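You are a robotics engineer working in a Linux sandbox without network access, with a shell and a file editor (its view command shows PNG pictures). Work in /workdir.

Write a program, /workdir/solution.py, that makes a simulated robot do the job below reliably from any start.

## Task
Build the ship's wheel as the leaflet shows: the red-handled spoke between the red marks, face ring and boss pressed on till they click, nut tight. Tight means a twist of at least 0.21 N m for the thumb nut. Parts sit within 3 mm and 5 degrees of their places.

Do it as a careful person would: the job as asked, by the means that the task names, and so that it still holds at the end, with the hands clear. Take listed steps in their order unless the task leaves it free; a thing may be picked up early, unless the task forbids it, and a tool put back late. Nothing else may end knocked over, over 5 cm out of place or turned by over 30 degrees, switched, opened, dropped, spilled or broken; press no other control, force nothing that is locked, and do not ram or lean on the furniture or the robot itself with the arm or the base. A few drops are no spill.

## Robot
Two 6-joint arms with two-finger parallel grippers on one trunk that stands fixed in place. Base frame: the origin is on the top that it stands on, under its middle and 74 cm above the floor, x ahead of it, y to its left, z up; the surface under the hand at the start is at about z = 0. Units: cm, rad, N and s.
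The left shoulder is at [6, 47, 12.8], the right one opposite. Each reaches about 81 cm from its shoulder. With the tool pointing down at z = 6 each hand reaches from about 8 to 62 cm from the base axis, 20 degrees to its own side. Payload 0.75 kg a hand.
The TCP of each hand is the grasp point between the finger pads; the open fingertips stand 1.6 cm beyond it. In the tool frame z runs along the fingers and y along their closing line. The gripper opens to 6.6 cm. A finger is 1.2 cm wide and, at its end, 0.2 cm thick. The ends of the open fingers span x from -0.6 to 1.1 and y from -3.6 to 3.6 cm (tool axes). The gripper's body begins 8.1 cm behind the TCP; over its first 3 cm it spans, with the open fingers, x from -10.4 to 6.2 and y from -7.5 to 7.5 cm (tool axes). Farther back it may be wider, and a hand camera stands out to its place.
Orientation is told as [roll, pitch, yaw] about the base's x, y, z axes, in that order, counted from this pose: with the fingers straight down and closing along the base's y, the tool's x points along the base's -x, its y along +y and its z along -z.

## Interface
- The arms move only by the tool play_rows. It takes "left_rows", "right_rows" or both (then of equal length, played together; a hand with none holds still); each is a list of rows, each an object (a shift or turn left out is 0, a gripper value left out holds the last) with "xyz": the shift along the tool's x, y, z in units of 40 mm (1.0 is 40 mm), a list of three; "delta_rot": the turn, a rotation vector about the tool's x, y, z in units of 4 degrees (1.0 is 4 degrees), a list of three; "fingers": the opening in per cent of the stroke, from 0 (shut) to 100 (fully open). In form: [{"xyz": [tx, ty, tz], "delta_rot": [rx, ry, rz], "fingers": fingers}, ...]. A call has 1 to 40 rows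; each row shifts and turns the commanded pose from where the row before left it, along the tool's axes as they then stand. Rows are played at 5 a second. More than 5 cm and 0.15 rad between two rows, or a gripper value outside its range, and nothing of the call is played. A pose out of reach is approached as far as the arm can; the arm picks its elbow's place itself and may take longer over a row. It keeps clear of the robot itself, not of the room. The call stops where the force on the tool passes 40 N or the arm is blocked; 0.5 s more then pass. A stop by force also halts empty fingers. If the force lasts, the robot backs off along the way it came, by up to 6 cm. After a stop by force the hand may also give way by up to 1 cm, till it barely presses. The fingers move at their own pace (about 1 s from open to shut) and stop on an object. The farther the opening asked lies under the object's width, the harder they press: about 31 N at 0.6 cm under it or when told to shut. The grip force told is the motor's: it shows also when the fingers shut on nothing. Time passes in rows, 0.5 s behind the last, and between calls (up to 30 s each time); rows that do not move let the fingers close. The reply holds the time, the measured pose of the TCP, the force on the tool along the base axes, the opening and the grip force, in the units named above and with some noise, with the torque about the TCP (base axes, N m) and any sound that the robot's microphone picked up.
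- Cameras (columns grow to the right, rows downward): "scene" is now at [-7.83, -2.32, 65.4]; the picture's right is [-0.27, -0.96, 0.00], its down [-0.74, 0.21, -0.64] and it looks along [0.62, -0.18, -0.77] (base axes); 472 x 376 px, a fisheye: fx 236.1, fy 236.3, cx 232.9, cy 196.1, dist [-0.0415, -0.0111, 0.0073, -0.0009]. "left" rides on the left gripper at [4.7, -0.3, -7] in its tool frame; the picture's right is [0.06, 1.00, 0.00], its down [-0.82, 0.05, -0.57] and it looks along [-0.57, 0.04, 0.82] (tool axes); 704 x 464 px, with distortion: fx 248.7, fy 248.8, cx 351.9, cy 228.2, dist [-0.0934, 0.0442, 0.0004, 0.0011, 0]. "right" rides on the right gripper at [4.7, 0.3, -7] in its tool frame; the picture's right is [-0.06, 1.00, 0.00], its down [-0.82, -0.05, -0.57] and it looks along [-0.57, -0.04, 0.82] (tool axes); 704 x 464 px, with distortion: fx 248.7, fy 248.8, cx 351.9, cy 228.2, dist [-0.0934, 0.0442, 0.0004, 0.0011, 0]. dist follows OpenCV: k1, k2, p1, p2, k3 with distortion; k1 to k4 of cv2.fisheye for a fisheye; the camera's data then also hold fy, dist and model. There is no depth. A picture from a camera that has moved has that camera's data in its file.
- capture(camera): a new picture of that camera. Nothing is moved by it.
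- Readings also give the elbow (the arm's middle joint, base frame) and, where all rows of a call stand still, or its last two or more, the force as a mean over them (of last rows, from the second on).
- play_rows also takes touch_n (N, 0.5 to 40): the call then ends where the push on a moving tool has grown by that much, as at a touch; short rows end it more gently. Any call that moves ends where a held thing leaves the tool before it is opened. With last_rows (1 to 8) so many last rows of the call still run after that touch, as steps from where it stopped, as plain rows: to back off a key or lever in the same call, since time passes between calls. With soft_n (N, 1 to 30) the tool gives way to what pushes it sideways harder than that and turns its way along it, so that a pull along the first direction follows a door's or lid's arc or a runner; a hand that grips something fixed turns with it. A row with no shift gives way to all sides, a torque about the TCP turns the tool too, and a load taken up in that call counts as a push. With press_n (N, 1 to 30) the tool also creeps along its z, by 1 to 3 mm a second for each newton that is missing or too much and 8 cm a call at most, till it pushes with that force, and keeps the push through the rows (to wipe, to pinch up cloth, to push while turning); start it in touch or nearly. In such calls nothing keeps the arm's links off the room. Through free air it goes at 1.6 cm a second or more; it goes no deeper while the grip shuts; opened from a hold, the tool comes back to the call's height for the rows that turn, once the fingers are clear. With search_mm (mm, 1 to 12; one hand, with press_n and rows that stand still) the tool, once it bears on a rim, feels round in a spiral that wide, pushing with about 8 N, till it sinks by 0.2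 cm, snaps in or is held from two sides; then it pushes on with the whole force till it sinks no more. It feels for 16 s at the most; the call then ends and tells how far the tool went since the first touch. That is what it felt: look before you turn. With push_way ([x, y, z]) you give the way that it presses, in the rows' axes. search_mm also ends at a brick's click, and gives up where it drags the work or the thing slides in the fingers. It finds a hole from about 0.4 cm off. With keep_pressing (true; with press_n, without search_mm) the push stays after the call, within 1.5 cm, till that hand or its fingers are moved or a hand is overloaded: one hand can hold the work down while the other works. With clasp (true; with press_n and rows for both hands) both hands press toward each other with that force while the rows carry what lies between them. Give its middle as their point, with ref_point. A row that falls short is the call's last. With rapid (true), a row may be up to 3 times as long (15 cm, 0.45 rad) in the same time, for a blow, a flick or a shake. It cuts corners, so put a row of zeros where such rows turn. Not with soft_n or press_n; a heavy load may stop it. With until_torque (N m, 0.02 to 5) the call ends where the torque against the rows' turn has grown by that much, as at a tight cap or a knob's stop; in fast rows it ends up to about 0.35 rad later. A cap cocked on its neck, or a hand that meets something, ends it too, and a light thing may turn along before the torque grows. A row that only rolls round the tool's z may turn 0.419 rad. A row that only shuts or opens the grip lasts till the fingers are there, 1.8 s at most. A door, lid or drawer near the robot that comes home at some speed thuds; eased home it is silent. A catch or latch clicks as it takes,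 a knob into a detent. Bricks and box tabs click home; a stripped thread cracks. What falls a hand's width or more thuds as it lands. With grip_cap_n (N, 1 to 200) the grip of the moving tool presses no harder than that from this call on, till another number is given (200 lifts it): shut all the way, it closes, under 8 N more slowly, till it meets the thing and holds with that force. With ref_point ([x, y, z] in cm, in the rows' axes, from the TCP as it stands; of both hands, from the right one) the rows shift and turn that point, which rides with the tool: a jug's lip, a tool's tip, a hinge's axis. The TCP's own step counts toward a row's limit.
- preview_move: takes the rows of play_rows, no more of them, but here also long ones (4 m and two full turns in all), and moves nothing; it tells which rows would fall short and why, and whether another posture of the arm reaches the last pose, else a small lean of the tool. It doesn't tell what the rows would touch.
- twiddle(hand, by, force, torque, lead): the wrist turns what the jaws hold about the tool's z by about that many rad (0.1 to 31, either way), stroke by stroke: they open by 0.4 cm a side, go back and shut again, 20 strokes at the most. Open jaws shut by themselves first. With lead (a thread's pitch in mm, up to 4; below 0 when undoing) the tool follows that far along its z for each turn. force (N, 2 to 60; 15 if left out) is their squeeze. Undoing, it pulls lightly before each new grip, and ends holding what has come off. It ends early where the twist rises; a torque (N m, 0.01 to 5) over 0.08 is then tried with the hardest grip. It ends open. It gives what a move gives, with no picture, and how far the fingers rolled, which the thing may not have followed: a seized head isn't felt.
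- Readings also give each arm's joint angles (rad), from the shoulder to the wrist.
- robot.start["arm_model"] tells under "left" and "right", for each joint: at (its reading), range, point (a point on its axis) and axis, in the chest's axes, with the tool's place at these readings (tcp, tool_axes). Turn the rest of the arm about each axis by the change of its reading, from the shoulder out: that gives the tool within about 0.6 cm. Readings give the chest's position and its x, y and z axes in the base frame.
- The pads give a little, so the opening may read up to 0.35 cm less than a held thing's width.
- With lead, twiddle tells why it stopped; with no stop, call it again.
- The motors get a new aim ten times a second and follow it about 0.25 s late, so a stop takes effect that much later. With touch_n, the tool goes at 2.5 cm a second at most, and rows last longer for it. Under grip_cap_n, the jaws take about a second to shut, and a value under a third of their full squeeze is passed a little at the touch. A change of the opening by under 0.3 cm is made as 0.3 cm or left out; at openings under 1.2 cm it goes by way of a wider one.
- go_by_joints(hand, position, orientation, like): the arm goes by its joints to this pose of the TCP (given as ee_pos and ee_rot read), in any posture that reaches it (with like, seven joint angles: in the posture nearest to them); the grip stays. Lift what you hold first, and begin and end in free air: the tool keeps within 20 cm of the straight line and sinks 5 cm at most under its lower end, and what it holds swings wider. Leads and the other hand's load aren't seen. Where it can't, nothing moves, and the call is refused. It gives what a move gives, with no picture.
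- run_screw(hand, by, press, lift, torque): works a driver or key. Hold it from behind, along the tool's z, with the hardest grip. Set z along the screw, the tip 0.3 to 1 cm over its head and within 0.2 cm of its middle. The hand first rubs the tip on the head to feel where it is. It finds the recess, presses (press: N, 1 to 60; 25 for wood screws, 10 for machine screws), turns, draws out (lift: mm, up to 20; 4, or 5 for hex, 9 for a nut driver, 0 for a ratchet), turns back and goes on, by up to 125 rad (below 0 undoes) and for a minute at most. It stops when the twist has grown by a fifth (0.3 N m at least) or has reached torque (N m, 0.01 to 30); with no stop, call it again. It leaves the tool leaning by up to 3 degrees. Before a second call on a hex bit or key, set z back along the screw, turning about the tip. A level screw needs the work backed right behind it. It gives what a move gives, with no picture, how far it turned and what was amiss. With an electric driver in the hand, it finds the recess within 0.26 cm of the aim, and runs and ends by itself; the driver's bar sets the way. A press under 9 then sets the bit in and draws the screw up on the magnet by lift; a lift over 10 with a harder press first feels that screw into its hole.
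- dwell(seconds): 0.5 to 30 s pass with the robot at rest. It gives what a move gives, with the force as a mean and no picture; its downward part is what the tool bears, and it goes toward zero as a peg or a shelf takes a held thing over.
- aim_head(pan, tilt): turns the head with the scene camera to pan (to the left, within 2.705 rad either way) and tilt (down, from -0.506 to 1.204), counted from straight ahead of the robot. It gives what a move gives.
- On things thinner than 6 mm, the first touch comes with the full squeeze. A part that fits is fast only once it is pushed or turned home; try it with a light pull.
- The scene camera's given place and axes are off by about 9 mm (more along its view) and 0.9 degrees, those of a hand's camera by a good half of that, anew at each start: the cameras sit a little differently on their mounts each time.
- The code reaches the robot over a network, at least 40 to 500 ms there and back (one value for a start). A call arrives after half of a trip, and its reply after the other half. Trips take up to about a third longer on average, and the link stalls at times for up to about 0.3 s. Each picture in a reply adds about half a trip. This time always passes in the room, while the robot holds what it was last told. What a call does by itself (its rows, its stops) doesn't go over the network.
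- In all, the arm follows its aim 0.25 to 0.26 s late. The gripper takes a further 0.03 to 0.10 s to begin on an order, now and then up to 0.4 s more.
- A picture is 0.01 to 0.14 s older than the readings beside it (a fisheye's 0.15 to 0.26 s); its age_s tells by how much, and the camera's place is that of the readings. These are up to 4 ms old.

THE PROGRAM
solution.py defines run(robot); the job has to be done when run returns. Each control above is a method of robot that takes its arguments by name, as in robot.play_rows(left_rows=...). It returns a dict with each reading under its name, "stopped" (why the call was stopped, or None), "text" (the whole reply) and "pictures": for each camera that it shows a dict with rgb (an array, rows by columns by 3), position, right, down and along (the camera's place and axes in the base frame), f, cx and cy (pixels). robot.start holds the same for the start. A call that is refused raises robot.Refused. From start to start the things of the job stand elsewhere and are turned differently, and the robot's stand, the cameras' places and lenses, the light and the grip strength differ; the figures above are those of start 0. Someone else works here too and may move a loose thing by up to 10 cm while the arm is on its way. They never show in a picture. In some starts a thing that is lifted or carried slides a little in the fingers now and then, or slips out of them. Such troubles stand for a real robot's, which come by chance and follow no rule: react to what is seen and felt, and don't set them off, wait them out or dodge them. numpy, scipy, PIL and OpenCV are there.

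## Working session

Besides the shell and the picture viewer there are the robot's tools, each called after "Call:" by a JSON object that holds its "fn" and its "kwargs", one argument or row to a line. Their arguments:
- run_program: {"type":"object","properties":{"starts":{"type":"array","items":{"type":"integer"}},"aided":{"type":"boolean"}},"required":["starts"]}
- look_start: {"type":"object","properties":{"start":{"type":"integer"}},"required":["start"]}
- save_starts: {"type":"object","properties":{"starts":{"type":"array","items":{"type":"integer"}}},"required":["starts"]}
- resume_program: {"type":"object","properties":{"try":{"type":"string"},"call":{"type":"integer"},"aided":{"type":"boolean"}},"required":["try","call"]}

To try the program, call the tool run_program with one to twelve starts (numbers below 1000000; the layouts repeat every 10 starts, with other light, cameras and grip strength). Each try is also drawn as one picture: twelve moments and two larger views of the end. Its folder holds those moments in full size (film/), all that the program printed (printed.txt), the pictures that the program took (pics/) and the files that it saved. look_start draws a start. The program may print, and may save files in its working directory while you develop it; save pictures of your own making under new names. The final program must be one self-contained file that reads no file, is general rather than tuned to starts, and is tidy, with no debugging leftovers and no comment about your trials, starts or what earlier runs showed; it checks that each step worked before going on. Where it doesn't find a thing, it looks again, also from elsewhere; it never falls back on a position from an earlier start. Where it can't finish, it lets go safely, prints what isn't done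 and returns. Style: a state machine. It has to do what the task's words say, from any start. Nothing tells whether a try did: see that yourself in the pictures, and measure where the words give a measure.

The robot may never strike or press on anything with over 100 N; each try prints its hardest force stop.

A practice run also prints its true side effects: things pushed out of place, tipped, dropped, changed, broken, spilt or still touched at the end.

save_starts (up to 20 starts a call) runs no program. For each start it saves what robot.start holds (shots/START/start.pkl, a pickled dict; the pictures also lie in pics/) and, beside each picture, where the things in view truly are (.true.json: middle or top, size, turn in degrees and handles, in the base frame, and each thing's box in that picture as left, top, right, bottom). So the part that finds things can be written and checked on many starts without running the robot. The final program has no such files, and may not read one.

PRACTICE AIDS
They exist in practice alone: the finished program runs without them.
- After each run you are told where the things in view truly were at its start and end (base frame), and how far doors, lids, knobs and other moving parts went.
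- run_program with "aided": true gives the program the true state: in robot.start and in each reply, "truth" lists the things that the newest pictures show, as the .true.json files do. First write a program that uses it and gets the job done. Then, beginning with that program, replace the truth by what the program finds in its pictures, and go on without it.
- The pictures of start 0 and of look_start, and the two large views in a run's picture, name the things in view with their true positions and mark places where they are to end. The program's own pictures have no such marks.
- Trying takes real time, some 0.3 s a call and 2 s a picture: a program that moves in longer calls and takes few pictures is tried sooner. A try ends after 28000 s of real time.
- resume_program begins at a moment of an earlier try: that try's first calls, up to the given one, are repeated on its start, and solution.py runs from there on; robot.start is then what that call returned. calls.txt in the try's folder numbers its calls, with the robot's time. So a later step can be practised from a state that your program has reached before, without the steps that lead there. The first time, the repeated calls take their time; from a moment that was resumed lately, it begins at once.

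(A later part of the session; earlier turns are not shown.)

```bash
cd /workdir; ls; wc -l src/*.py dev/*.py; cat src/e_arm.py
```

```text
build.py
dev
pics
runs
shots
solution.py
src
start0
tmp
   121 src/a_geometry.py
   240 src/b_view.py
   152 src/c_models.py
   204 src/d_parts.py
   316 src/e_arm.py
   653 src/f_job.py
    40 dev/base0.py
    46 dev/base1.py
    15 dev/bench_find.py
    22 dev/col1.py
    86 dev/core.py
    65 dev/debug.py
    26 dev/e1.py
    18 dev/e2.py
    32 dev/e3.py
    26 dev/e4.py
    64 dev/ffit.py
     4 dev/full.py
    19 dev/kerr.py
    20 dev/kerr2.py
    34 dev/kin.py
    63 dev/lathe.py
    36 dev/lathe2.py
    45 dev/lathe3.py
    38 dev/lathe4.py
    47 dev/lib.py
    52 dev/models.py
    12 dev/mont.py
    16 dev/sag.py
    20 dev/show.py
     6 dev/sub.py
    37 dev/wba.py
   105 dev/wfit.py
    22 dev/x1.py
    89 dev/x2.py
    64 dev/x3.py
    24 dev/x4.py
     4 dev/x5.py
   112 dev/x6.py
  2995 total


# ---------------------------------------------------------------- the arms

STILL = [{}] * 3


class Chain:
    """The kinematics of one arm."""
    LIVE = [0, 1, 3, 4, 5, 6]

    def __init__(self, model, chest):
        self.at, self.limits = np.array(model["at"])[self.LIVE], np.array(model["range"])[self.LIVE]
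        self.points = np.array(model["point"])[self.LIVE] + chest
        self.axes = unit(np.array(model["axis"])[self.LIVE])
        self.home = pose(model["tcp"] + chest, Rotation.from_matrix(np.array(model["tool_axes"]).T).as_matrix())

    def unfold(self, joints):
        """The tool's pose, and a point and the axis of each joint."""
        frame, points, axes = np.eye(4), [], []
        for axis, point, change in zip(self.axes, self.points, joints - self.at):
            points.append(carry(frame, point))
            axes.append(frame[:3, :3] @ axis)
            rotation = turn(axis * change)
            frame = frame @ pose(point - rotation @ point, rotation)
        return frame @ self.home, np.array(points), np.array(axes)

    def forward(self, joints):
        return self.unfold(joints)[0]

    def jacobian(self, joints):
        tool, points, axes = self.unfold(joints)
        return np.c_[np.cross(axes, tool[:3, 3] - points), axes].T

    def inverse(self, goal, seed):
        """The joint angles next to seed that give a pose; None where it is out of reach."""
        joints = np.array(seed, float)
        for _ in range(40):
            step = np.linalg.lstsq(self.jacobian(joints), difference(goal, self.forward(joints)), rcond=None)[0]
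            joints += step * min(1, 0.4 / (np.abs(step).max() + 1e-9))
            if np.abs(step).max() < 1e-4:
                return joints
        return None


def finger_outline(opening):
    """The fingers' edges in the tool's frame, each running so that the finger lies on the side of its normal."""
    edges = []
    for side in (1, -1):
        y = opening / 2
        for start, end, count in (((0.811, y, 1.6), (-0.169, y, 1.6), 6), ((-0.169, y, 1.6), (-2.57, y + 0.666, -5), 24),
                                  ((1.433, y + 1.551, -1.5), (0.811, y + 0.197, 1.6), 20)):
            ends = np.array([start, end]) * [1, side, 1]
            edges.append(line_edge(*ends[::side], count))
    return np.vstack(edges)


class Arm:
    """One arm with its camera. Its goals and views are in true poses, as far as its calibration goes."""
    STROKE = 6.6
    STIFFNESS = np.array([390.0, 280.0, 400.0, 120.0, 160.0, 40.0])
    BODY = np.array([(-10.4, 0, -9), (6.2, 0, -8)] + [(x, y, -9) for x in (-3, 3) for y in (-7.5, 0, 7.5)])

    def __init__(self, robot, side):
        self.robot, self.side = robot, side
        self.sign = 1 if side == "left" else -1
        self.chain = Chain(robot.start["arm_model"][side], np.array(robot.start["chest position"]))
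        sin, cos = np.sin(0.6127), np.cos(0.6127)
        self.given_mount = (pose(rotation=turn_z(-0.0602 * self.sign))
                            @ pose((4.75, 0, -7.027), [[0, -cos, -sin], [1, 0, 0], [0, -sin, cos]]))
        self.mount = self.finger_mount = self.given_mount
        self.offsets = np.zeros(6)
        self.learnt, self.lesson, self.heard = np.zeros((2, 6)), None, ""
        self.take(robot.start)
        self.upright = self.joints.copy()
        self.rebase()

    @property
    def shoulder(self):
        return self.chain.points[1]

    @property
    def tool(self):
        return self.chain.forward(self.joints + self.offsets)

    def take(self, reply):
        self.reply = reply
        read = pose(reply[self.side + "_ee_pos"],
                    Rotation.from_euler("xyz", reply[self.side + "_ee_rot"]).as_matrix() @ DOWNWARD)
        angles = np.array(reply[self.side + "_joint angles"])[Chain.LIVE]
        solved = self.chain.inverse(read, angles)
        self.joints = solved if solved is not None and np.abs(solved - angles).max() < 0.01 else angles
        self.opening = reply[self.side + "_opening"]
        self.heard += str(reply.get("heard") or "")

    # Seeing

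    def look(self):
        reply = self.robot.capture(camera=self.side)
        self.heard += str(reply.get("heard") or "")
        view = View(reply["pictures"][self.side])
        solved = self.chain.inverse(view.pose @ inv(self.given_mount), self.joints)
        self.joints = self.joints if solved is None else solved
        view.joints, view.tool = self.joints, self.tool
        view.pose = view.tool @ self.mount
        for side in (1, -1):
            y = self.opening / 2
            corners = [(-2.57, y + 0.67, -5), (-0.17, y, 1.6), (0.81, y, 1.6), (0.81, y + 0.2, 1.6), (1.57, y + 1.86, -2.2),
                       (1.57, y + 5, -2.2), (1.57, y + 9, -2.2), (-2.57, y + 9, -5), (-2.57, y + 4, -5)]
            view.hide(view.project(carry(view.tool, np.array(corners) * [1, side, 1])))
        if DEBUG: DEBUG.view(self, view)  #DBG
        return view

    def calibrate_mount(self, views, openings):
        """Finds where the camera sits on the hand from the fingers' outline; gives the share of it that was found."""
        def placed(view, opening, change):
            view.pose = pose(self.given_mount[:3, 3] + change[:3], turn(change[3:]) @ self.given_mount[:3, :3])
            return view.place_edges(np.eye(4), finger_outline(opening))

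        def contrast(change):
            pixels, normals = placed(views[0], openings[0], change)
            return (views[0].sample(pixels - 3 * normals, shade) - views[0].sample(pixels + 3 * normals, shade)).mean()

        def misses(change):
            return np.concatenate([((placed(view, opening, change)[0] - targets) * normals).sum(1) * weights
                                   for view, opening, targets, normals, weights in matches])

        shade = cv2.GaussianBlur(np.clip(views[0].image.max(2), 50, 120), (0, 0), 2)
        steps = np.arange(-1.5, 1.51, 0.15)
        change = max((np.array([x, y, z, 0, 0, 0]) for x in steps for y in steps[3:-3] for z in steps[::2]), key=contrast)
        for reach in (6, 4, 3, 2):
            matches = []
            for view, opening in zip(views, openings):
                pixels, normals = placed(view, opening, change)
                targets, strength = view.find_edges(pixels, normals, reach, darker_ahead=True)
                matches.append((view, opening, targets, normals, np.sqrt(np.minimum(strength / 0.15, 1))))
            change = least_squares(lambda six: np.r_[misses(six), 0.3 * six / [0.5, 0.5, 0.5, 0.006, 0.006, 0.006]],
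                                   change, loss="cauchy", f_scale=0.3 * reach).x
        share = np.mean(np.abs(misses(change)) < 0.7)
        self.mount = self.finger_mount = views[0].pose
        return share

    def calibrate_joints(self, sightings):
        """Fits the joints' offsets to sightings (joint angles, pose in the camera) of the resting wheel.

        Gives the largest miss that is left, in cm.
        """
        top = pose(WheelShape.TOP * UP)

        def misses(values):
            wheel = level((values[12], values[13], 0), values[14]) @ top
            mount = self.finger_mount @ nudge(values[6:12])
            return np.array([difference(self.chain.forward(joints + values[:6]) @ mount @ seen @ top, wheel)
                             for joints, seen in sightings])

        first = self.chain.forward(sightings[0][0] + self.offsets) @ self.mount @ sightings[0][1]
        doubt = [0.015, 0.015, 0.015, 0.05, 0.05, 0.05, 0.05, 0.05, 0.1, 0.003, 0.003, 0.003]
        values = least_squares(lambda values: np.r_[(misses(values) / np.repeat([0.07, 0.004], 3)).ravel(),
                                                    values[:12] / doubt],
                               np.r_[self.offsets, np.zeros(6), first[:2, 3], bearing(first[:, 0])], loss="soft_l1").x
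        worst = norm(misses(values)[:, :3], axis=1).max()
        if DEBUG: DEBUG.log("calibration", self.side, np.degrees(values[:6]), values[6:], misses(values).std(0))  #DBG
        self.offsets, self.mount = values[:6], self.finger_mount @ nudge(values[6:12])
        return worst

    # Moving

    def solve(self, goal):
        """The joint readings for a true pose of the tool; None where the arm can't hold it well."""
        joints = self.chain.inverse(goal, self.upright)
        if joints is None:
            return None
        joints = wrap(joints - self.offsets)
        inside = np.all((joints > self.chain.limits[:, 0] + 0.1) & (joints < self.chain.limits[:, 1] - 0.1))
        return joints if inside and joints[2] > 0.55 and joints[4] > 0.15 else None

    def lead(self, joints, ways):
        """How far each motor's aim must lead its joint, against load and friction, to move it that way or hold it."""
        tool, points, _ = self.chain.unfold(joints)
        reach, forearm = norm((tool[:3, 3] - points[1])[:2]), norm((tool[:3, 3] - points[2])[:2])
        middle = np.array([0, -0.47 * reach, -0.25 * forearm, 0, 1, 0]) / 1000
        half = np.array([3, 0.41 * reach, 0.25 * forearm, 3, 2, 2.5]) / 1000
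        return middle + ways * half + (self.learnt[0] * (1 - ways) + self.learnt[1] * (1 + ways)) / 2

    def learn(self):
        """Corrects the leads by what the last free move fell short."""
        if self.lesson is not None:
            goal, ways = self.lesson
            short = np.clip(goal - self.joints, -0.01, 0.01)
            self.learnt += 0.8 * short * np.array([ways < 0, ways > 0])
            if DEBUG: DEBUG.lesson(self, goal, ways)  #DBG
        self.lesson = None

    def rows_to(self, aims, least=1):
        """Rows that lead the motors' aim through the given joint angles, at least so many for each."""
        rows = []
        for aim in map(self.chain.forward, aims):
            step = inv(self.aim) @ aim
            spin = turn_vector(step[:3, :3])
            count = max(least, int(max(norm(step[:3, 3]) / 4.8, norm(spin) / 0.145)) + 1)
            rows += [{"xyz": (turn(-spin * i / count) @ step[:3, 3] / count / 4).tolist(),
                      "delta_rot": (np.degrees(spin) / count / 4).tolist()} for i in range(count)]
            self.aim = aim
        return rows

    def rows_to_push(self, force, count):
        """Rows that bring the tool's push on what it rests on to that many newtons, straight down."""
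        give = self.chain.jacobian(self.joints)[:3].T @ (-force * UP) / 100 / self.STIFFNESS
        self.lesson = None
        return self.rows_to([self.joints + self.lead(self.joints, np.clip(give / 0.01, -1, 1)) + give], count)

    def rows_to_roll(self, angle, step):
        """Rows that only roll the wrist, by about that step each."""
        count = int(abs(angle) / step) + 1
        self.aim, self.lesson = self.aim @ pose(rotation=turn_z(angle)), None
        return [{"delta_rot": [0, 0, np.degrees(angle) / count / 4]}] * count

    def rebase(self):
        """After a stop or a move that the robot led, its aim is only roughly known."""
        self.aim = self.chain.forward(self.joints + self.lead(self.joints, np.zeros(6)))
        self.lesson, self.aim_known = None, False

    def restore_aim(self):
        """Sets the aim anew, in free air."""
        if not self.aim_known:
            try:
                self.take(self.robot.go_by_joints(
                    hand=self.side, position=self.aim[:3, 3].tolist(), like=self.reply[self.side + "_joint angles"],
                    orientation=Rotation.from_matrix(self.aim[:3, :3] @ DOWNWARD).as_euler("xyz").tolist()))
                self.lesson, self.aim_known = None, True
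            except self.robot.Refused:
                pass

    def path_to(self, goals, step):
        """Joint readings along straight lines through the goals."""
        path = [self.joints]
        for goal in goals:
            first, last = path[-1], self.solve(goal)
            if last is None:
                raise Trouble(f"the {self.side} hand can't reach {goal[:3, 3].round()}")
            start = self.chain.forward(first + self.offsets)[:3, 3]
            count = int(max(norm(goal[:3, 3] - start) / step, np.abs(last - first).max() / 0.12)) + 1
            for share in np.arange(1, count + 1) / count:
                between = first + share * (last - first) + self.offsets
                frame = pose(start + share * (goal[:3, 3] - start), self.chain.forward(between)[:3, :3])
                solved = self.chain.inverse(frame, between)
                path.append((between if solved is None else solved) - self.offsets)
        return path

    def move(self, *goals, step=2.5, free=True):
        """Moves through the goals; step is the way for one row. A free move expects no contact."""
        self.learn()
        path = self.path_to(goals, step)
        ways, at, aims = np.zeros(6), path[0], []
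        for joints in path[1:]:
            moving = np.abs(joints - at) > 0.0004
            ways, at = np.where(moving, np.sign(joints - at), ways), np.where(moving, joints, at)
            if not aims:
                aims.append(path[0] + self.lead(path[0], ways))
            aims.append(joints + self.lead(joints, ways))
        aims += [aims[-1]] * 2
        if free:
            aims.append(path[-1] + self.lead(path[-1], np.zeros(6)))
        play({self: self.rows_to(aims)})
        self.lesson = (path[-1], ways) if free else None

    def set_opening(self, opening):
        play({self: [{"fingers": 100 * opening / self.STROKE}] * 2})

    def push(self, force):
        play({self: self.rows_to_push(force, 4) + STILL})

    def ease(self):
        """Takes the push and the twist off what the tool touches."""
        play({self: self.rows_to_push(0, 2)})

    def rise(self, height):
        """Goes straight up to that height, or as far as the arm reaches."""
        now = self.tool
        for reached in np.arange(height, now[2, 3] + 1, -1.5):
            if self.solve(lifted(now, reached)) is not None:
                self.move(lifted(now, reached), step=1.2)
                return

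    def travel(self, goal, height=11.0):
        """Goes to a pose by way of the given height. The hand needs room to turn, so it doesn't turn far out."""
        self.rise(height)
        self.restore_aim()
        now, over = self.tool, lifted(goal, height)
        way = [over]
        if min(now[1, 3] * self.sign, over[1, 3] * self.sign) > 41 and norm(difference(over, now)[3:]) > 0.3:
            way[:0] = [shifted(end, (0, 40 * self.sign - end[1, 3], 0)) for end in (now, over)]
        self.move(*[frame for frame in way if self.solve(frame) is not None], goal)

    def settle(self, goal, tolerance=0.12):
        """Corrects what a move fell short, going by the readings."""
        for _ in range(3):
            if norm(difference(goal, self.tool)[:3]) > tolerance:
                self.move(goal)


def play(rows, **options):
    """Plays rows, given by arm. Tells whether the torque that was asked for ended them; any other stop is trouble."""
    for first in range(0, max(map(len, rows.values())), 40):
        reply = next(iter(rows)).robot.play_rows(
            **{arm.side + "_rows": rows[arm][first:first + 40] for arm in rows}, **options)
        stopped = reply["stopped"] or next((key for key in reply if "out of reach" in key), None)
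        for arm in rows:
            arm.take(reply)
            if stopped:
                arm.rebase()
        if stopped and "until_torque" in options and "torque" in stopped:
            return True
        if stopped:
            raise Trouble(f"a move was stopped: {stopped}")
    return False
```

```bash
cd /workdir; sed -n 1,420p src/f_job.py
```

```text
# ---------------------------------------------------------------- the job

@dataclass(eq=False)
class Step:
    """One part and its place on the wheel, with how it is handled."""
    part: Part
    place: np.ndarray
    turns: np.ndarray       # turns about its z that leave the place the same
    grasps: list            # (pose of the tool on the part, cost), each also for the turns
    width: float            # the opening at which it is held
    gape: float             # the opening around it
    hover: float            # the height over its place at which it is lined up
    rest: float             # the height over its place at which it rests before it is fastened
    play: tuple             # how far it shifts and turns in the fingers as a rule, along its own axes
    side: int               # the side on which it is looked for first
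    setbacks: int = 0


def grasp_at(point, yaw, pitch=0.0):
    """The tool's pose with the low end of its fingertips on either side of a point."""
    axes = tool_axes(yaw, pitch)
    return pose(point - axes @ (max(0, -1.3 * pitch), 0, 1.6), axes)


def leaflet_steps():
    clock = np.arange(12) * PI / 6
    spoke_grasps = [(grasp_at(-0.65 * UP, yaw, pitch), abs(pitch) + 0.05 * yaw)
                    for yaw in (0, PI) for pitch in (0, 0.15, -0.15, 0.3, -0.3, 0.45, -0.45)]
    ring_grasps = [(grasp_at(EYELETS[0] * [1, 1, 0] + 0.05 * UP, yaw), 0) for yaw in (PI / 2, -PI / 2)]
    disc_grasps, boss_grasps = ([(grasp_at(height * UP, 0, pitch), 2 * abs(pitch)) for pitch in (0, 0.2, -0.2, 0.4, -0.4)]
                                for height in (0.17, 0.4))
    spoke_play, disc_play = (0.3, 0.1, 0.05, 0.001, 0.05, 0.02), (0.15, 0.1, 0.1, 0.02, 0.03, 0.001)
    boss_play = (0.15, 0.03, 0.02, 0.001, 0.001, 0.001)
    spokes = [Step(SPOKE if k else RED_SPOKE, level(5.31 * heading(k * PI / 4) + 2.63 * UP, k * PI / 4), clock[:1],
                   spoke_grasps, 1.25, 3.2, 1.6, 0, spoke_play, 1) for k in range(8)]
    return spokes + [
        Step(RING, level(3.25 * UP, PI / 8), clock[::3], ring_grasps, 2.0, 4.4, 1.4, 0.25, Ring.DOUBT, -1),
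        Step(PLATE, pose(3.28 * UP), clock, disc_grasps, 5.35, 6.6, 3.3, 0, disc_play, -1),
        Step(NUT, pose(4.27 * UP), clock, disc_grasps, 2.8, 4.8, 2.35, 0.75, disc_play, -1),
        Step(BOSS, pose(5.38 * UP), clock, boss_grasps, 2.45, 4.4, 1.25, 0.2, boss_play, -1)]


def reachable(arm, goal):
    """The joint readings for a pose that the arm reaches with its hand clear of the trunk and the table, or None."""
    body = carry(goal, Arm.BODY)
    clear = norm(body[:, :2], axis=1).min() > 7 and norm((body - arm.shoulder)[:, :2], axis=1).min() > 8
    return arm.solve(goal) if clear and body[:, 2].min() > 6.5 else None


def strain(arm, goal):
    """How awkward a pose and the way down to it are; infinite where they can't be had."""
    low, high = reachable(arm, goal), reachable(arm, shifted(goal, 4.5 * UP))
    if low is None or high is None:
        return np.inf
    body = carry(goal, Arm.BODY)
    cramped = max(0, 13.5 - norm((body - arm.shoulder)[:, :2], axis=1).min())
    far_out = max(0, body[:, 0].max() - 46) + max(0, np.abs(body[:, 1]).max() - 57)
    return 2 * max(0, 0.85 - high[2]) + 0.03 * abs(low[5]) + 0.3 * cramped + 0.05 * far_out


def viewpoint(arm, target, distance, yaw, slant=0.34):
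    """A pose in which the hand's camera sees a target, at that slant from the fingers' direction; or None."""
    away = unit((target - arm.shoulder) * [1, 1, 0])
    for lean in (0, 0.15, -0.15, 0.3, -0.3, 0.45, 0.6):
        axes = turn(np.cross(away, UP) * lean) @ tool_axes(yaw, slant - 0.09)
        goal = pose(target - axes @ (distance * turn([0, -slant, 0]) @ UP + arm.mount[:3, 3]), axes)
        body = carry(goal, Arm.BODY)
        if (reachable(arm, goal) is not None and body[:, 0].max() < 54
                and norm((body - arm.shoulder)[:, :2], axis=1).min() > 12):
            return goal
    return None


def park(arm):
    if arm.tool[1, 3] * arm.sign < 28 or arm.tool[2, 3] < 16:
        arm.travel(pose((26, 33 * arm.sign, 20), tool_axes(0)), 16)


class Job:
    """The state machine. Each state is a method that returns the next one; trouble in any of them leads to recover."""
    PATIENCE = 12
    LOOKOUTS = np.array([(x, y, 2.0) for x in (33, 43, 22) for y in (36, -36, 12, -12)])
    TIGHT, WRIST_FRICTION, SWING = 0.21, 0.08, 2.2

    def __init__(self, robot):
        self.robot = robot
        self.arms = Arm(robot, "right"), Arm(robot, "left")
        self.arm, self.uncalibrated = self.arms[0], list(self.arms)
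        self.steps, self.done = leaflet_steps(), []
        self.wheel_at, self.trouble = {}, None
        self.take_up_step()

    def take_up_step(self):
        self.wheel = Wheel([(step.part.shape, step.place) for step in self.done])
        self.hint = self.lying = self.grasp = self.picked_at = self.held = self.place = None
        self.tried, self.plans, self.goes, self.twist = [], 0, 0, 0
        self.handled = self.pressed = False
        for arm in self.arms:
            arm.heard = ""

    @property
    def step(self):
        return self.steps[0]

    @property
    def part(self):
        return self.step.part

    @property
    def other(self):
        return self.arms[self.arm is self.arms[0]]

    @property
    def fast(self):
        """Whether the part has clicked home or has been tightened."""
        clicked = any(sound in arm.heard for arm in self.arms for sound in ("snap", "click"))
        return self.twist > self.TIGHT or (clicked and self.part in (RING, BOSS))

    @property
    def holding(self):
        return self.held is not None and 0.55 * self.step.width < self.arm.opening < self.step.width + 0.5

    def run(self):
        state = self.find_wheel
        while state:
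            if DEBUG: DEBUG.state(self, state)  #DBG
            try:
                state = state()
            except (Trouble, self.robot.Refused) as trouble:
                print(f"Setback with the {self.part.name}: {trouble}.")
                if DEBUG: DEBUG.trouble(self, trouble)  #DBG
                self.trouble = trouble
                self.step.setbacks += 1
                state = self.recover if self.step.setbacks < self.PATIENCE else self.give_up

    def use(self, arm):
        self.arm = arm
        park(self.other)

    # The wheel

    def find_wheel(self):
        picture = self.robot.start["pictures"]["scene"]
        if self.trouble:
            for arm in self.arms:
                park(arm)
            self.robot.aim_head(pan=(0, 0.35, -0.35)[self.step.setbacks % 3], tilt=0.95)
            picture = self.robot.capture(camera="scene")["pictures"]["scene"]
        middle = self.wheel.sweep(View(picture), (28, 0), 30, 0, 1)[0]
        if self.wheel_at:
            shift = (middle - self.wheel_at[self.arm])[:3, 3] * [1, 1, 0]
            self.wheel_at = {arm: shifted(at, shift) for arm, at in self.wheel_at.items()}
        else:
            self.wheel_at = dict.fromkeys(self.arms, middle)
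        return self.calibrate if self.uncalibrated else self.survey

    def calibrate(self):
        """Calibrates one arm: its camera by its fingers, then its joints by the wheel as seen from several sides."""
        arm = self.uncalibrated[0]
        self.use(arm)
        park(arm)
        views, openings = [], []
        for opening in (2.5, Arm.STROKE):
            arm.set_opening(opening)
            views.insert(0, arm.look())
            openings.insert(0, arm.opening)
        if arm.calibrate_mount(views, openings) < 0.6:
            arm.travel(pose((30, (10 + 3 * self.step.setbacks) * arm.sign, 20), tool_axes(0)), 16)
            raise Trouble("the fingers can't be made out")
        sightings, yaw_seen, worst = [], None, 0
        for yaw, distance in ((0, 26), (-1.5, 20), (-2.4, 16), (0.1, 14), (1.2, 18)):
            middle = self.wheel_at[arm][:3, 3]
            goal = viewpoint(arm, middle + 3 * UP, distance, yaw * arm.sign)
            if goal is not None:
                arm.travel(goal, 14)
                view = arm.look()
                fit = self.wheel.find(view, middle, yaw_seen)
                if fit.good():
                    sightings.append((view.joints, inv(view.pose) @ fit.pose))
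                    worst = arm.calibrate_joints(sightings)
                    self.wheel_at[arm] = arm.tool @ arm.mount @ sightings[-1][1]
                    yaw_seen = bearing(self.wheel_at[arm][:, 0])
                if DEBUG: DEBUG.log("sighting", arm.side, fit.quality, worst, self.wheel_at[arm][:3, 3])  #DBG
        if len(sightings) < 3 or worst > 0.4:
            arm.offsets, arm.mount = np.zeros(6), arm.finger_mount
            raise WheelLost("the sightings of the wheel don't agree")
        self.uncalibrated.pop(0)
        return self.calibrate if self.uncalibrated else self.find_part

    def sight_wheel(self, arm, view):
        """Brings the wheel's pose up to date from a view. Each arm keeps it in the frame of its own calibration."""
        before = self.wheel_at[arm]
        fit = self.wheel.follow(view, before)
        if not fit.good(0.6, 80):
            fit = max(fit, self.wheel.find(view, before[:3, 3], bearing(before[:, 0])), key=Fit.merit)
        if DEBUG: DEBUG.log("wheel", fit.quality, fit.count, DEBUG.mm(offset(before, fit.pose)), DEBUG.brief(self.wheel))  #DBG
        if not fit.good(0.5, 80) or tilt(fit.pose) > 0.1:
            raise WheelLost("the wheel is not where it was")
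        change = inv(before) @ fit.pose
        self.wheel_at = {one: at @ level(change[:3, 3] * [1, 1, 0], bearing(change[:, 0]))
                         for one, at in self.wheel_at.items()}
        self.wheel_at[arm] = fit.pose

    def seen_in_place(self, step, arm, view):
        """Whether a view shows a part in its place or, as long as it isn't fastened, resting just over it."""
        place = self.wheel_at[arm] @ step.place
        rest = step.rest if step is self.step and not self.fast else 0
        fit = step.part.fit(view, [shifted(place, share * rest * UP) for share in (1, 0.5, 0)], 4)
        miss = offset(place, fit.pose)
        if DEBUG: DEBUG.log("in place?", step.part.name, fit.quality, fit.count, DEBUG.mm(miss), DEBUG.brief(step.part, step))  #DBG
        return (step.part.confirms(view, fit) and norm(miss[:2]) < 0.25 and -0.7 < miss[2] < rest + 0.35
                and norm(miss[3:]) < (0.03 if step.part is RING else 0.06))

    def survey(self):
        """Looks the wheel over. Spokes that have left their slots are taken up again."""
        arm = self.arm
        self.use(arm)
        arm.set_opening(Arm.STROKE)
        unseen, placed = [] if len(self.done) > 8 or self.fast else list(self.done), self.fast
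        for yaw, distance in ((0, 22), (-1.6, 20), (1.2, 20), (-2.6, 20)):
            goal = viewpoint(arm, self.wheel_at[arm][:3, 3] + 3 * UP, distance, yaw * arm.sign)
            if goal is not None:
                arm.travel(goal, 14)
                view = arm.look()
                self.sight_wheel(arm, view)
                unseen = [step for step in unseen if not self.seen_in_place(step, arm, view)]
                placed = placed or (self.handled and self.seen_in_place(self.step, arm, view))
                if not unseen and (placed or yaw or not self.handled):
                    break
        if unseen:
            self.done = [step for step in self.done if step not in unseen]
            self.steps = unseen + self.steps
            self.take_up_step()
            self.hint, self.handled = (self.wheel_at[arm] @ self.step.place)[:3, 3], True
            raise Trouble("it has left its slot")
        return self.fasten if placed else self.find_part

    # Taking a part

    def find_part(self):
        start = self.LOOKOUTS[int(self.step.side < 0)] if self.hint is None else self.hint
        lookouts = sorted(self.LOOKOUTS, key=lambda target: norm(target - start))
        for target in lookouts if self.hint is None else [np.clip(start, (18, -44, 2), (46, 44, 2))] + lookouts:
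            arm = self.arms[int(target[1] + 8 * self.step.side > 0)]
            goal = viewpoint(arm, target, 30, 0, 0.2)
            if goal is None:
                continue
            self.use(arm)
            arm.set_opening(Arm.STROKE)
            arm.travel(goal)
            fits = self.part.find_all(arm.look(), target, 20, self.to_be_had)
            if DEBUG: DEBUG.log("found", [(round(float(f.quality), 2), f.pose[:3, 3].round(1).tolist()) for f in fits[:6]])  #DBG
            if fits:
                self.note_lying(max(fits, key=lambda fit: fit.merit() / (1 + len(self.tries_at(fit.pose)))).pose)
                self.plans = 0
                return self.plan_grasp
        raise Trouble("it can't be found")

    def tries_at(self, frame):
        """The tool's axes in the tries that have failed with the part lying there."""
        return [axes for spot, axes in self.tried if norm((spot - frame[:3, 3])[:2]) < 2]

    def to_be_had(self, frame):
        """Whether a part that was seen lies on the table and is none of those in the wheel."""
        built_in = any(self.part.overlap(self.wheel_at[self.arm] @ step.place, frame)
                       for step in self.done if step.part.shape is self.part.shape)
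        return frame[0, 3] < 52 and abs(frame[1, 3]) < 62 and not built_in

    def note_lying(self, frame):
        self.lying = frame if tilt(frame) > 0.06 else levelled(frame)
        self.hint = frame[:3, 3]

    def best_place(self, arm, grasp, start, known):
        """The cost and the turn of the place to which a grasp brings the part best; known keeps strains for reuse."""
        options = []
        for angle in self.step.turns:
            place = self.step.place @ level((0, 0, 0), angle)
            there = self.wheel_at[arm] @ place @ grasp
            key = (there.round(2) + 0.0).tobytes()
            if key not in known:
                known[key] = strain(arm, there) - 0.1 * (self.part is RING) * there[1, 3] * arm.sign
            options.append((known[key] + 0.03 * abs(wrap(bearing(there[:, 0]) - bearing(start[:, 0]))), place))
        return min(options, key=lambda option: option[0])

    def plan_grasp(self):
        """Chooses the arm and the grasp that serve both for taking and for placing; one that has failed costs more."""
        for arm in (self.arm, self.other):
            lying, known = self.wheel_at[arm] @ inv(self.wheel_at[self.arm]) @ self.lying, {}
            options = []
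            for turned in (lying @ level((0, 0, 0), angle) for angle in self.step.turns):
                for grasp, cost in self.step.grasps:
                    start = turned @ grasp
                    cost += strain(arm, start) + 4 * abs(start[2, 1])
                    cost += 0.7 * sum(norm(axes - start[:3, :3]) < 0.8 for axes in self.tries_at(lying))
                    if np.isfinite(cost):
                        options.append((cost + self.best_place(arm, grasp, start, known)[0], turned, grasp))
            cost, turned, grasp = min(options, key=lambda option: option[0], default=(np.inf, None, None))
            if np.isfinite(cost):
                self.use(arm)
                self.lying, self.grasp, self.plans = turned, grasp, self.plans + 1
                if DEBUG: DEBUG.log("grasp", arm.side, cost, (turned @ grasp)[:3, 2], tilt(lying))  #DBG
                return self.approach
        self.tried.append((self.lying[:3, 3], np.eye(3)))
        raise PartLost("it is out of reach")

    def note_try(self):
        self.tried.append((self.lying[:3, 3], (self.lying @ self.grasp)[:3, :3]))

    def sight_lying(self):
        """Brings the pose of the part to be taken up to date; tells whether the grasp as planned still suits it."""
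        view, part, before = self.arm.look(), self.part, self.lying
        if part is RING and norm(view.eye - before[:3, 3]) < 19:
            fit = fit_outline(view, RING_SHAPE, before, (0.2, 0.2, 0.1, 0.002, 0.002, 0.005), (3, 2, 2))
        else:
            fit = part.locate(view, before, 24)
        if DEBUG: DEBUG.log("lying", fit.quality, fit.count, fit.pose[:3, 3], DEBUG.mm(offset(self.lying, fit.pose)))  #DBG
        fits = [fit] if part.confirms(view, fit) and self.to_be_had(fit.pose) else []
        if not fits or not fit.good(0.7):
            fits += part.find_all(view, before[:3, 3], 12, self.to_be_had)
            if DEBUG: DEBUG.log("  about", [(round(float(f.quality), 2), f.pose[:3, 3].round(1).tolist()) for f in fits[:6]])  #DBG
        if not fits or self.plans > 4:
            self.note_try()
            raise PartLost("it is not where it was")
        self.note_lying(max(fits, key=lambda one: one.merit() * (1.05 if one is fit else 1)).pose)
        change = offset(before, self.lying)
        return norm(change[:3]) < 3 and norm(change[3:]) < 0.12

    def over_grasp(self):
        return lifted(shifted(self.lying @ self.grasp, 4 * UP), 7.5)

    def approach(self):
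        arm = self.arm
        if self.part is RING:
            goal = viewpoint(arm, self.lying[:3, 3], 21, bearing(-(self.lying @ self.grasp)[:, 0]))
            if goal is not None:
                arm.travel(goal)
                if not self.sight_lying():
                    return self.plan_grasp
        arm.travel(self.over_grasp())
        arm.set_opening(self.step.gape)
        for _ in range(4):
            if not self.sight_lying():
                return self.plan_grasp
            miss = difference(self.over_grasp(), arm.tool)
            if norm(miss[:2]) < 0.3 and abs(miss[2]) < 1 and norm(miss[3:]) < 0.04:
                break
            arm.move(self.over_grasp())
        return self.grip

    def grip(self):
        arm, goal = self.arm, self.lying @ self.grasp
        self.note_try()
        self.handled = True
        for _ in range(3):
            arm.move(shifted(goal, 2.1 * UP), shifted(goal, 1.6 * UP), step=0.8)
            if norm(difference(shifted(goal, 1.6 * UP), arm.tool)[:3]) < 0.2:
                break
        arm.move(goal, step=0.5, free=False)
        arm.ease()
        if difference(arm.tool, goal)[2] > 0.4:
            raise Trouble("something is in the way of the fingers")
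        arm.set_opening(0)
        self.picked_at, self.held, self.goes = arm.tool, inv(arm.tool) @ self.lying, 0
        self.held[1, 3] = inv(self.grasp)[1, 3]
        if DEBUG: DEBUG.log("gripped", arm.opening, DEBUG.mm(offset(inv(self.grasp), self.held)))  #DBG
        self.feel_held()
        arm.move(shifted(arm.tool, 3 * UP), step=1)
        self.feel_held()
        return self.carry

    def feel_held(self):
        if not self.holding:
            raise Trouble("it is not in the fingers")

    # Putting it on the wheel

    def goal(self, height):
        """The tool's pose for the held part to be that high over its place."""
        return self.wheel_at[self.arm] @ shifted(self.place, height * UP) @ inv(self.held)

    def watch_from_the_side(self, arm):
        axes = turn([-0.5 * arm.sign, 0, 0]) @ tool_axes(0, 0.25)
        eye = self.wheel_at[arm][:3, 3] + 4 * UP - 24 * axes @ [-0.3, 0, 0.95]
        arm.set_opening(Arm.STROKE)
        arm.travel(pose(eye - axes @ arm.mount[:3, 3], axes), 16)

    def carry(self):
        arm = self.arm
        if self.part is RING and not self.goes:
            self.watch_from_the_side(self.other)
            self.sight_wheel(self.other, self.other.look())
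        self.place, self.goes = self.best_place(arm, inv(self.held), arm.tool, {})[1], self.goes + 1
        arm.travel(self.goal(max(self.step.hover + 1, 4)))
        return self.line_up

    def measure(self):
        """Sees the held part and the wheel in one picture; gives the part's offset from its place."""
        arm = self.arm
        self.feel_held()
        view = arm.look()
        if self.part is RING:
            eye = self.other
            view = eye.look()
            fit = RING.fit(view, [self.wheel_at[eye] @ inv(self.wheel_at[arm]) @ arm.tool @ self.held], 0)
        else:
            eye = arm
            fit = self.part.in_fingers(view, arm.tool, self.held, self.step.play)
        if DEBUG: DEBUG.log("held", fit.quality, fit.count, DEBUG.mm(offset(inv(self.grasp), inv(arm.tool) @ self.wheel_at[arm] @ inv(self.wheel_at[eye]) @ fit.pose)))  #DBG
        if not fit.good(0.4 if self.part is BOSS else 0.5):
            raise Trouble("it can't be made out in the fingers")
        self.sight_wheel(eye, view.without(self.part.shape, fit.pose))
        on_wheel = inv(self.wheel_at[eye]) @ fit.pose
        self.held = inv(arm.tool) @ self.wheel_at[arm] @ on_wheel
        miss = offset(self.place, on_wheel)
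        if self.part not in (RING, SPOKE, RED_SPOKE):
            self.place, miss[5] = self.place @ level((0, 0, 0), miss[5]), 0
        if DEBUG: DEBUG.log("  off", DEBUG.mm(miss), DEBUG.brief(self.part, self.step))  #DBG
        return miss
```

```bash
cd /workdir; sed -n 420,660p src/f_job.py
```

```text
        return miss

    def line_up(self):
        """Each correction ends with a way down, so that the arm learns the leads that it needs for lowering."""
        arm, hover = self.arm, self.step.hover
        miss = self.measure()
        if norm(miss[:2]) > 1:
            arm.move(self.goal(miss[2]))
        for round_ in range(10):
            arm.move(self.goal(hover + 0.6), self.goal(hover), step=0.5 if round_ else 0.8)
            miss, slack = self.measure(), 1 + 0.15 * round_
            if (norm(miss[:2]) < 0.07 * slack and abs(miss[2] - hover) < 0.25 * slack
                    and norm([*miss[3:5], 2 * miss[5]]) < 0.02 * slack):
                return self.lower
        raise Trouble("it can't be lined up")

    def lower(self):
        arm, rest = self.arm, self.step.rest
        for height in (self.step.hover - 1.2, rest)[self.part is not PLATE:]:
            arm.move(self.goal(height - 0.2), step=0.35, free=False)
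            miss = self.measure()
            if miss[2] > height + 0.2:
                arm.push(4)
                miss = self.measure()
            if miss[2] > height + 0.3 or norm(miss[:2]) > 0.3:
                raise Trouble("it has caught on something")
        return self.press_held_boss if self.part is BOSS else self.release

    def release(self):
        arm = self.arm
        self.held = None
        arm.ease()
        arm.set_opening(min(self.step.width + 1.5, Arm.STROKE))
        arm.move(shifted(arm.tool, 4 * UP), step=1)
        return self.check

    def check(self):
        eye = self.other if self.part is RING else self.arm
        view = eye.look()
        self.hint = (self.wheel_at[eye] @ self.step.place)[:3, 3]
        self.sight_wheel(eye, view.without(self.part.shape, self.wheel_at[eye] @ self.step.place))
        if not self.seen_in_place(self.step, eye, view) and not self.fast:
            raise Trouble("it isn't seen in its place")
        return self.fasten

    # Fastening it

    def fasten(self):
        ways = {RING: self.press_ring, NUT: self.screw_nut, BOSS: self.find_part if self.pressed else self.press_loose_boss}
        if self.part in ways and not self.fast:
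            return ways[self.part]
        if len(self.steps) == 1:
            return self.finish
        self.done.append(self.steps.pop(0))
        self.take_up_step()
        return self.survey if self.part is RING else self.find_part

    @staticmethod
    def set_down_on(arm, goal):
        arm.set_opening(0)
        arm.travel(shifted(goal, 1.6 * UP))
        for _ in range(2):
            arm.move(shifted(goal, 1.5 * UP), shifted(goal, 0.9 * UP), step=0.5)
        arm.move(shifted(goal, -0.1 * UP), step=0.5, free=False)

    def press(self, arms, forces):
        """Pushes harder and harder, up to one stage beyond the click."""
        for force in forces:
            clicked = self.fast
            play({arm: arm.rows_to_push(force, 5) + STILL for arm in arms})
            if DEBUG: DEBUG.log("press", force, self.fast, [(arm.tool[:3, 3], arm.reply[arm.side + "_ft_force"]) for arm in arms])  #DBG
            if clicked:
                break
        play({arm: arm.rows_to_push(0, 5) for arm in arms})

    def press_ring(self):
        """Both hands press on the ring, opposite each other, so that it goes down level."""
        across = heading(PI / 2 + (0, 0.35, -0.35)[self.step.setbacks % 3])
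        for arm in (self.arm, self.other):
            outward = arm.sign * across
            spot = self.wheel_at[arm][:3, 3] + 8.5 * outward + 4.7 * UP
            leaning = pose(spot, turn(0.2 * np.cross(UP, outward)))
            self.set_down_on(arm, leaning @ grasp_at(0 * UP, bearing(across) - PI / 2))
        self.press(self.arms, (10, 16, 22, 28))
        for arm in self.arms:
            arm.rise(10.5)
        if not self.fast:
            raise Trouble("it doesn't click")
        self.watch_from_the_side(self.other)
        return self.check

    def press_held_boss(self):
        self.press([self.arm], (6, 11, 16))
        self.pressed = False
        return self.release

    def press_loose_boss(self):
        """Out of the fingers the boss can right itself on the stud; their shut tips press it home."""
        arm, self.pressed = self.arm, True
        top = carry(self.wheel_at[arm] @ self.step.place, (BOSS_SHAPE.height + self.step.rest) * UP)
        yaw = bearing(top - arm.shoulder)
        self.set_down_on(arm, min((grasp_at(top, yaw, pitch) for pitch in (0, -0.2, -0.4)),
                                  key=lambda goal: strain(arm, goal) + tilt(goal @ pose(rotation=DOWNWARD))))
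        self.press([arm], (8, 14, 20, 26))
        arm.rise(11.5)
        if not self.fast:
            raise Trouble("it doesn't click")
        return self.check

    def around_nut(self, height):
        """The upright tool around the nut at that height over its seat, with the wrist wound back for a stroke."""
        nut = carry(self.wheel_at[self.arm] @ self.step.place, height * UP)
        return grasp_at(nut + 0.27 * UP, bearing(nut - self.arm.shoulder) + self.SWING)

    def sight_nut(self, height):
        """The height over its seat of the nut on the stud."""
        arm = self.arm
        view = arm.look()
        self.sight_wheel(arm, view.without(NUT_SHAPE, self.wheel_at[arm] @ shifted(self.step.place, height * UP)))
        seat = self.wheel_at[arm] @ self.step.place
        fit = max((fit_outline(view, NUT_SHAPE, shifted(seat, start * UP), (0.03, 0.03, 1, 0.005, 0.005, 0.001))
                   for start in (height, 0.1, 0.7)), key=Fit.merit)
        if DEBUG: DEBUG.log("nut", fit.quality, DEBUG.mm(offset(seat, fit.pose)), DEBUG.brief(NUT))  #DBG
        if not fit.good(0.5):
            raise Trouble("it isn't seen on the stud")
        return offset(seat, fit.pose)[2]

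    def screw_nut(self):
        """Runs the nut down stroke by stroke with the nearer arm, and tightens it."""
        self.use(min(self.arms, key=lambda arm: norm(self.wheel_at[arm][:3, 3] - arm.shoulder) - 3 * (arm is self.arm)))
        arm, heights, twists = self.arm, [self.step.rest], []
        arm.set_opening(self.step.gape)
        arm.travel(shifted(self.around_nut(heights[-1]), 2 * UP))
        while len(twists) < 3 and self.twist < self.TIGHT + 0.07:
            heights.append(self.sight_nut(heights[-1]))
            if len(heights) > 22 or (len(heights) > 6 and heights[-1] > max(0.1, heights[-6] - 0.12)):
                raise Trouble("it doesn't run down the thread")
            goal = self.around_nut(heights[-1])
            arm.move(goal, step=0.7)
            arm.settle(goal, 0.1)
            arm.set_opening(0)
            if abs(arm.opening - self.step.width) > 0.35:
                raise Trouble("it is not in the fingers")
            start = arm.joints[5]
            play({arm: arm.rows_to_push(4, 3)})
            stroke = arm.rows_to_roll(2 * self.SWING, 0.3 if heights[-1] > 0.25 else 0.14)
            if play({arm: stroke}, until_torque=0.12) and heights[-1] < 0.25:
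                twists.append(self.tighten())
                self.twist = max(twists)
            arm.ease()
            arm.set_opening(self.step.gape)
            if len(twists) < 3 and self.twist < self.TIGHT + 0.07:
                play({arm: arm.rows_to_roll(-abs(arm.joints[5] - start), 0.35) + STILL})
        arm.move(shifted(arm.tool, 4 * UP), step=1)
        if not self.fast:
            raise Trouble("it doesn't get tight")
        return self.check

    def tighten(self):
        """Creeps on with the nut, pressing the wheel onto the table so that it stays; gives the greatest twist."""
        arm, twist = self.arm, 0
        height = arm.tool[2, 3]
        arm.push(10)
        for _ in range(13):
            play({arm: arm.rows_to_roll(0.04, 0.03) + STILL})
            if DEBUG: DEBUG.log("creep", arm.tool[2, 3] - height, arm.opening, arm.reply[arm.side + "_ft_force"], arm.reply[arm.side + "_moment"])  #DBG
            if arm.tool[2, 3] < height - 0.3:
                break
            twist = max(twist, arm.reply[arm.side + "_moment"][2] - self.WRIST_FRICTION)
            if twist > self.TIGHT + 0.07:
                break
        return twist

    # After trouble, and the end

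    def put_back(self):
        """Sets the held part down where it was taken from."""
        arm = self.arm
        if self.part is RING:
            park(self.other)
        goal = self.lying @ inv(self.held)
        goal = goal if arm.solve(goal) is not None else self.picked_at
        arm.travel(shifted(goal, 2 * UP))
        arm.settle(shifted(goal, 2 * UP))
        arm.move(goal, step=0.5, free=False)
        self.hint, self.handled = self.lying[:3, 3], False

    def free_hands(self):
        """Lets go where the hands are and lifts them."""
        self.held = None
        for arm in (self.arm, self.other):
            arm.ease()
            if arm is self.arm and arm.opening < self.step.gape - 0.3:
                arm.set_opening(self.step.gape)
            arm.rise(11.5)

    def recover(self):
        """A part that is still held gets further goes and is then put back. Else the hands let go and look anew."""
        if isinstance(self.trouble, PartLost):
            return self.find_part
        self.arm.ease()
        if self.holding and not self.fast:
            if self.goes < 3 and not isinstance(self.trouble, WheelLost):
                return self.carry
            if self.step.setbacks % 4:
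                self.put_back()
        elif self.held is not None:
            self.hint = (self.arm.tool @ self.held)[:3, 3] * [1, 1, 0] + 2 * UP
        self.free_hands()
        return self.find_wheel if self.uncalibrated or isinstance(self.trouble, WheelLost) else self.survey

    def withdraw(self):
        for arm in (self.arm, self.other):
            try:
                park(arm)
            except (Trouble, self.robot.Refused) as trouble:
                print(f"The {arm.side} hand stays where it is: {trouble}.")

    def give_up(self):
        for action in (self.put_back, self.free_hands)[not self.holding or self.fast:]:
            try:
                action()
            except (Trouble, self.robot.Refused) as trouble:
                print(f"While letting go: {trouble}.")
        self.withdraw()
        print("Not done: " + ", ".join(step.part.name for step in self.steps) + ".")

    def finish(self):
        self.withdraw()
        print("The wheel is built.")


def run(robot):
    Job(robot).run()
```

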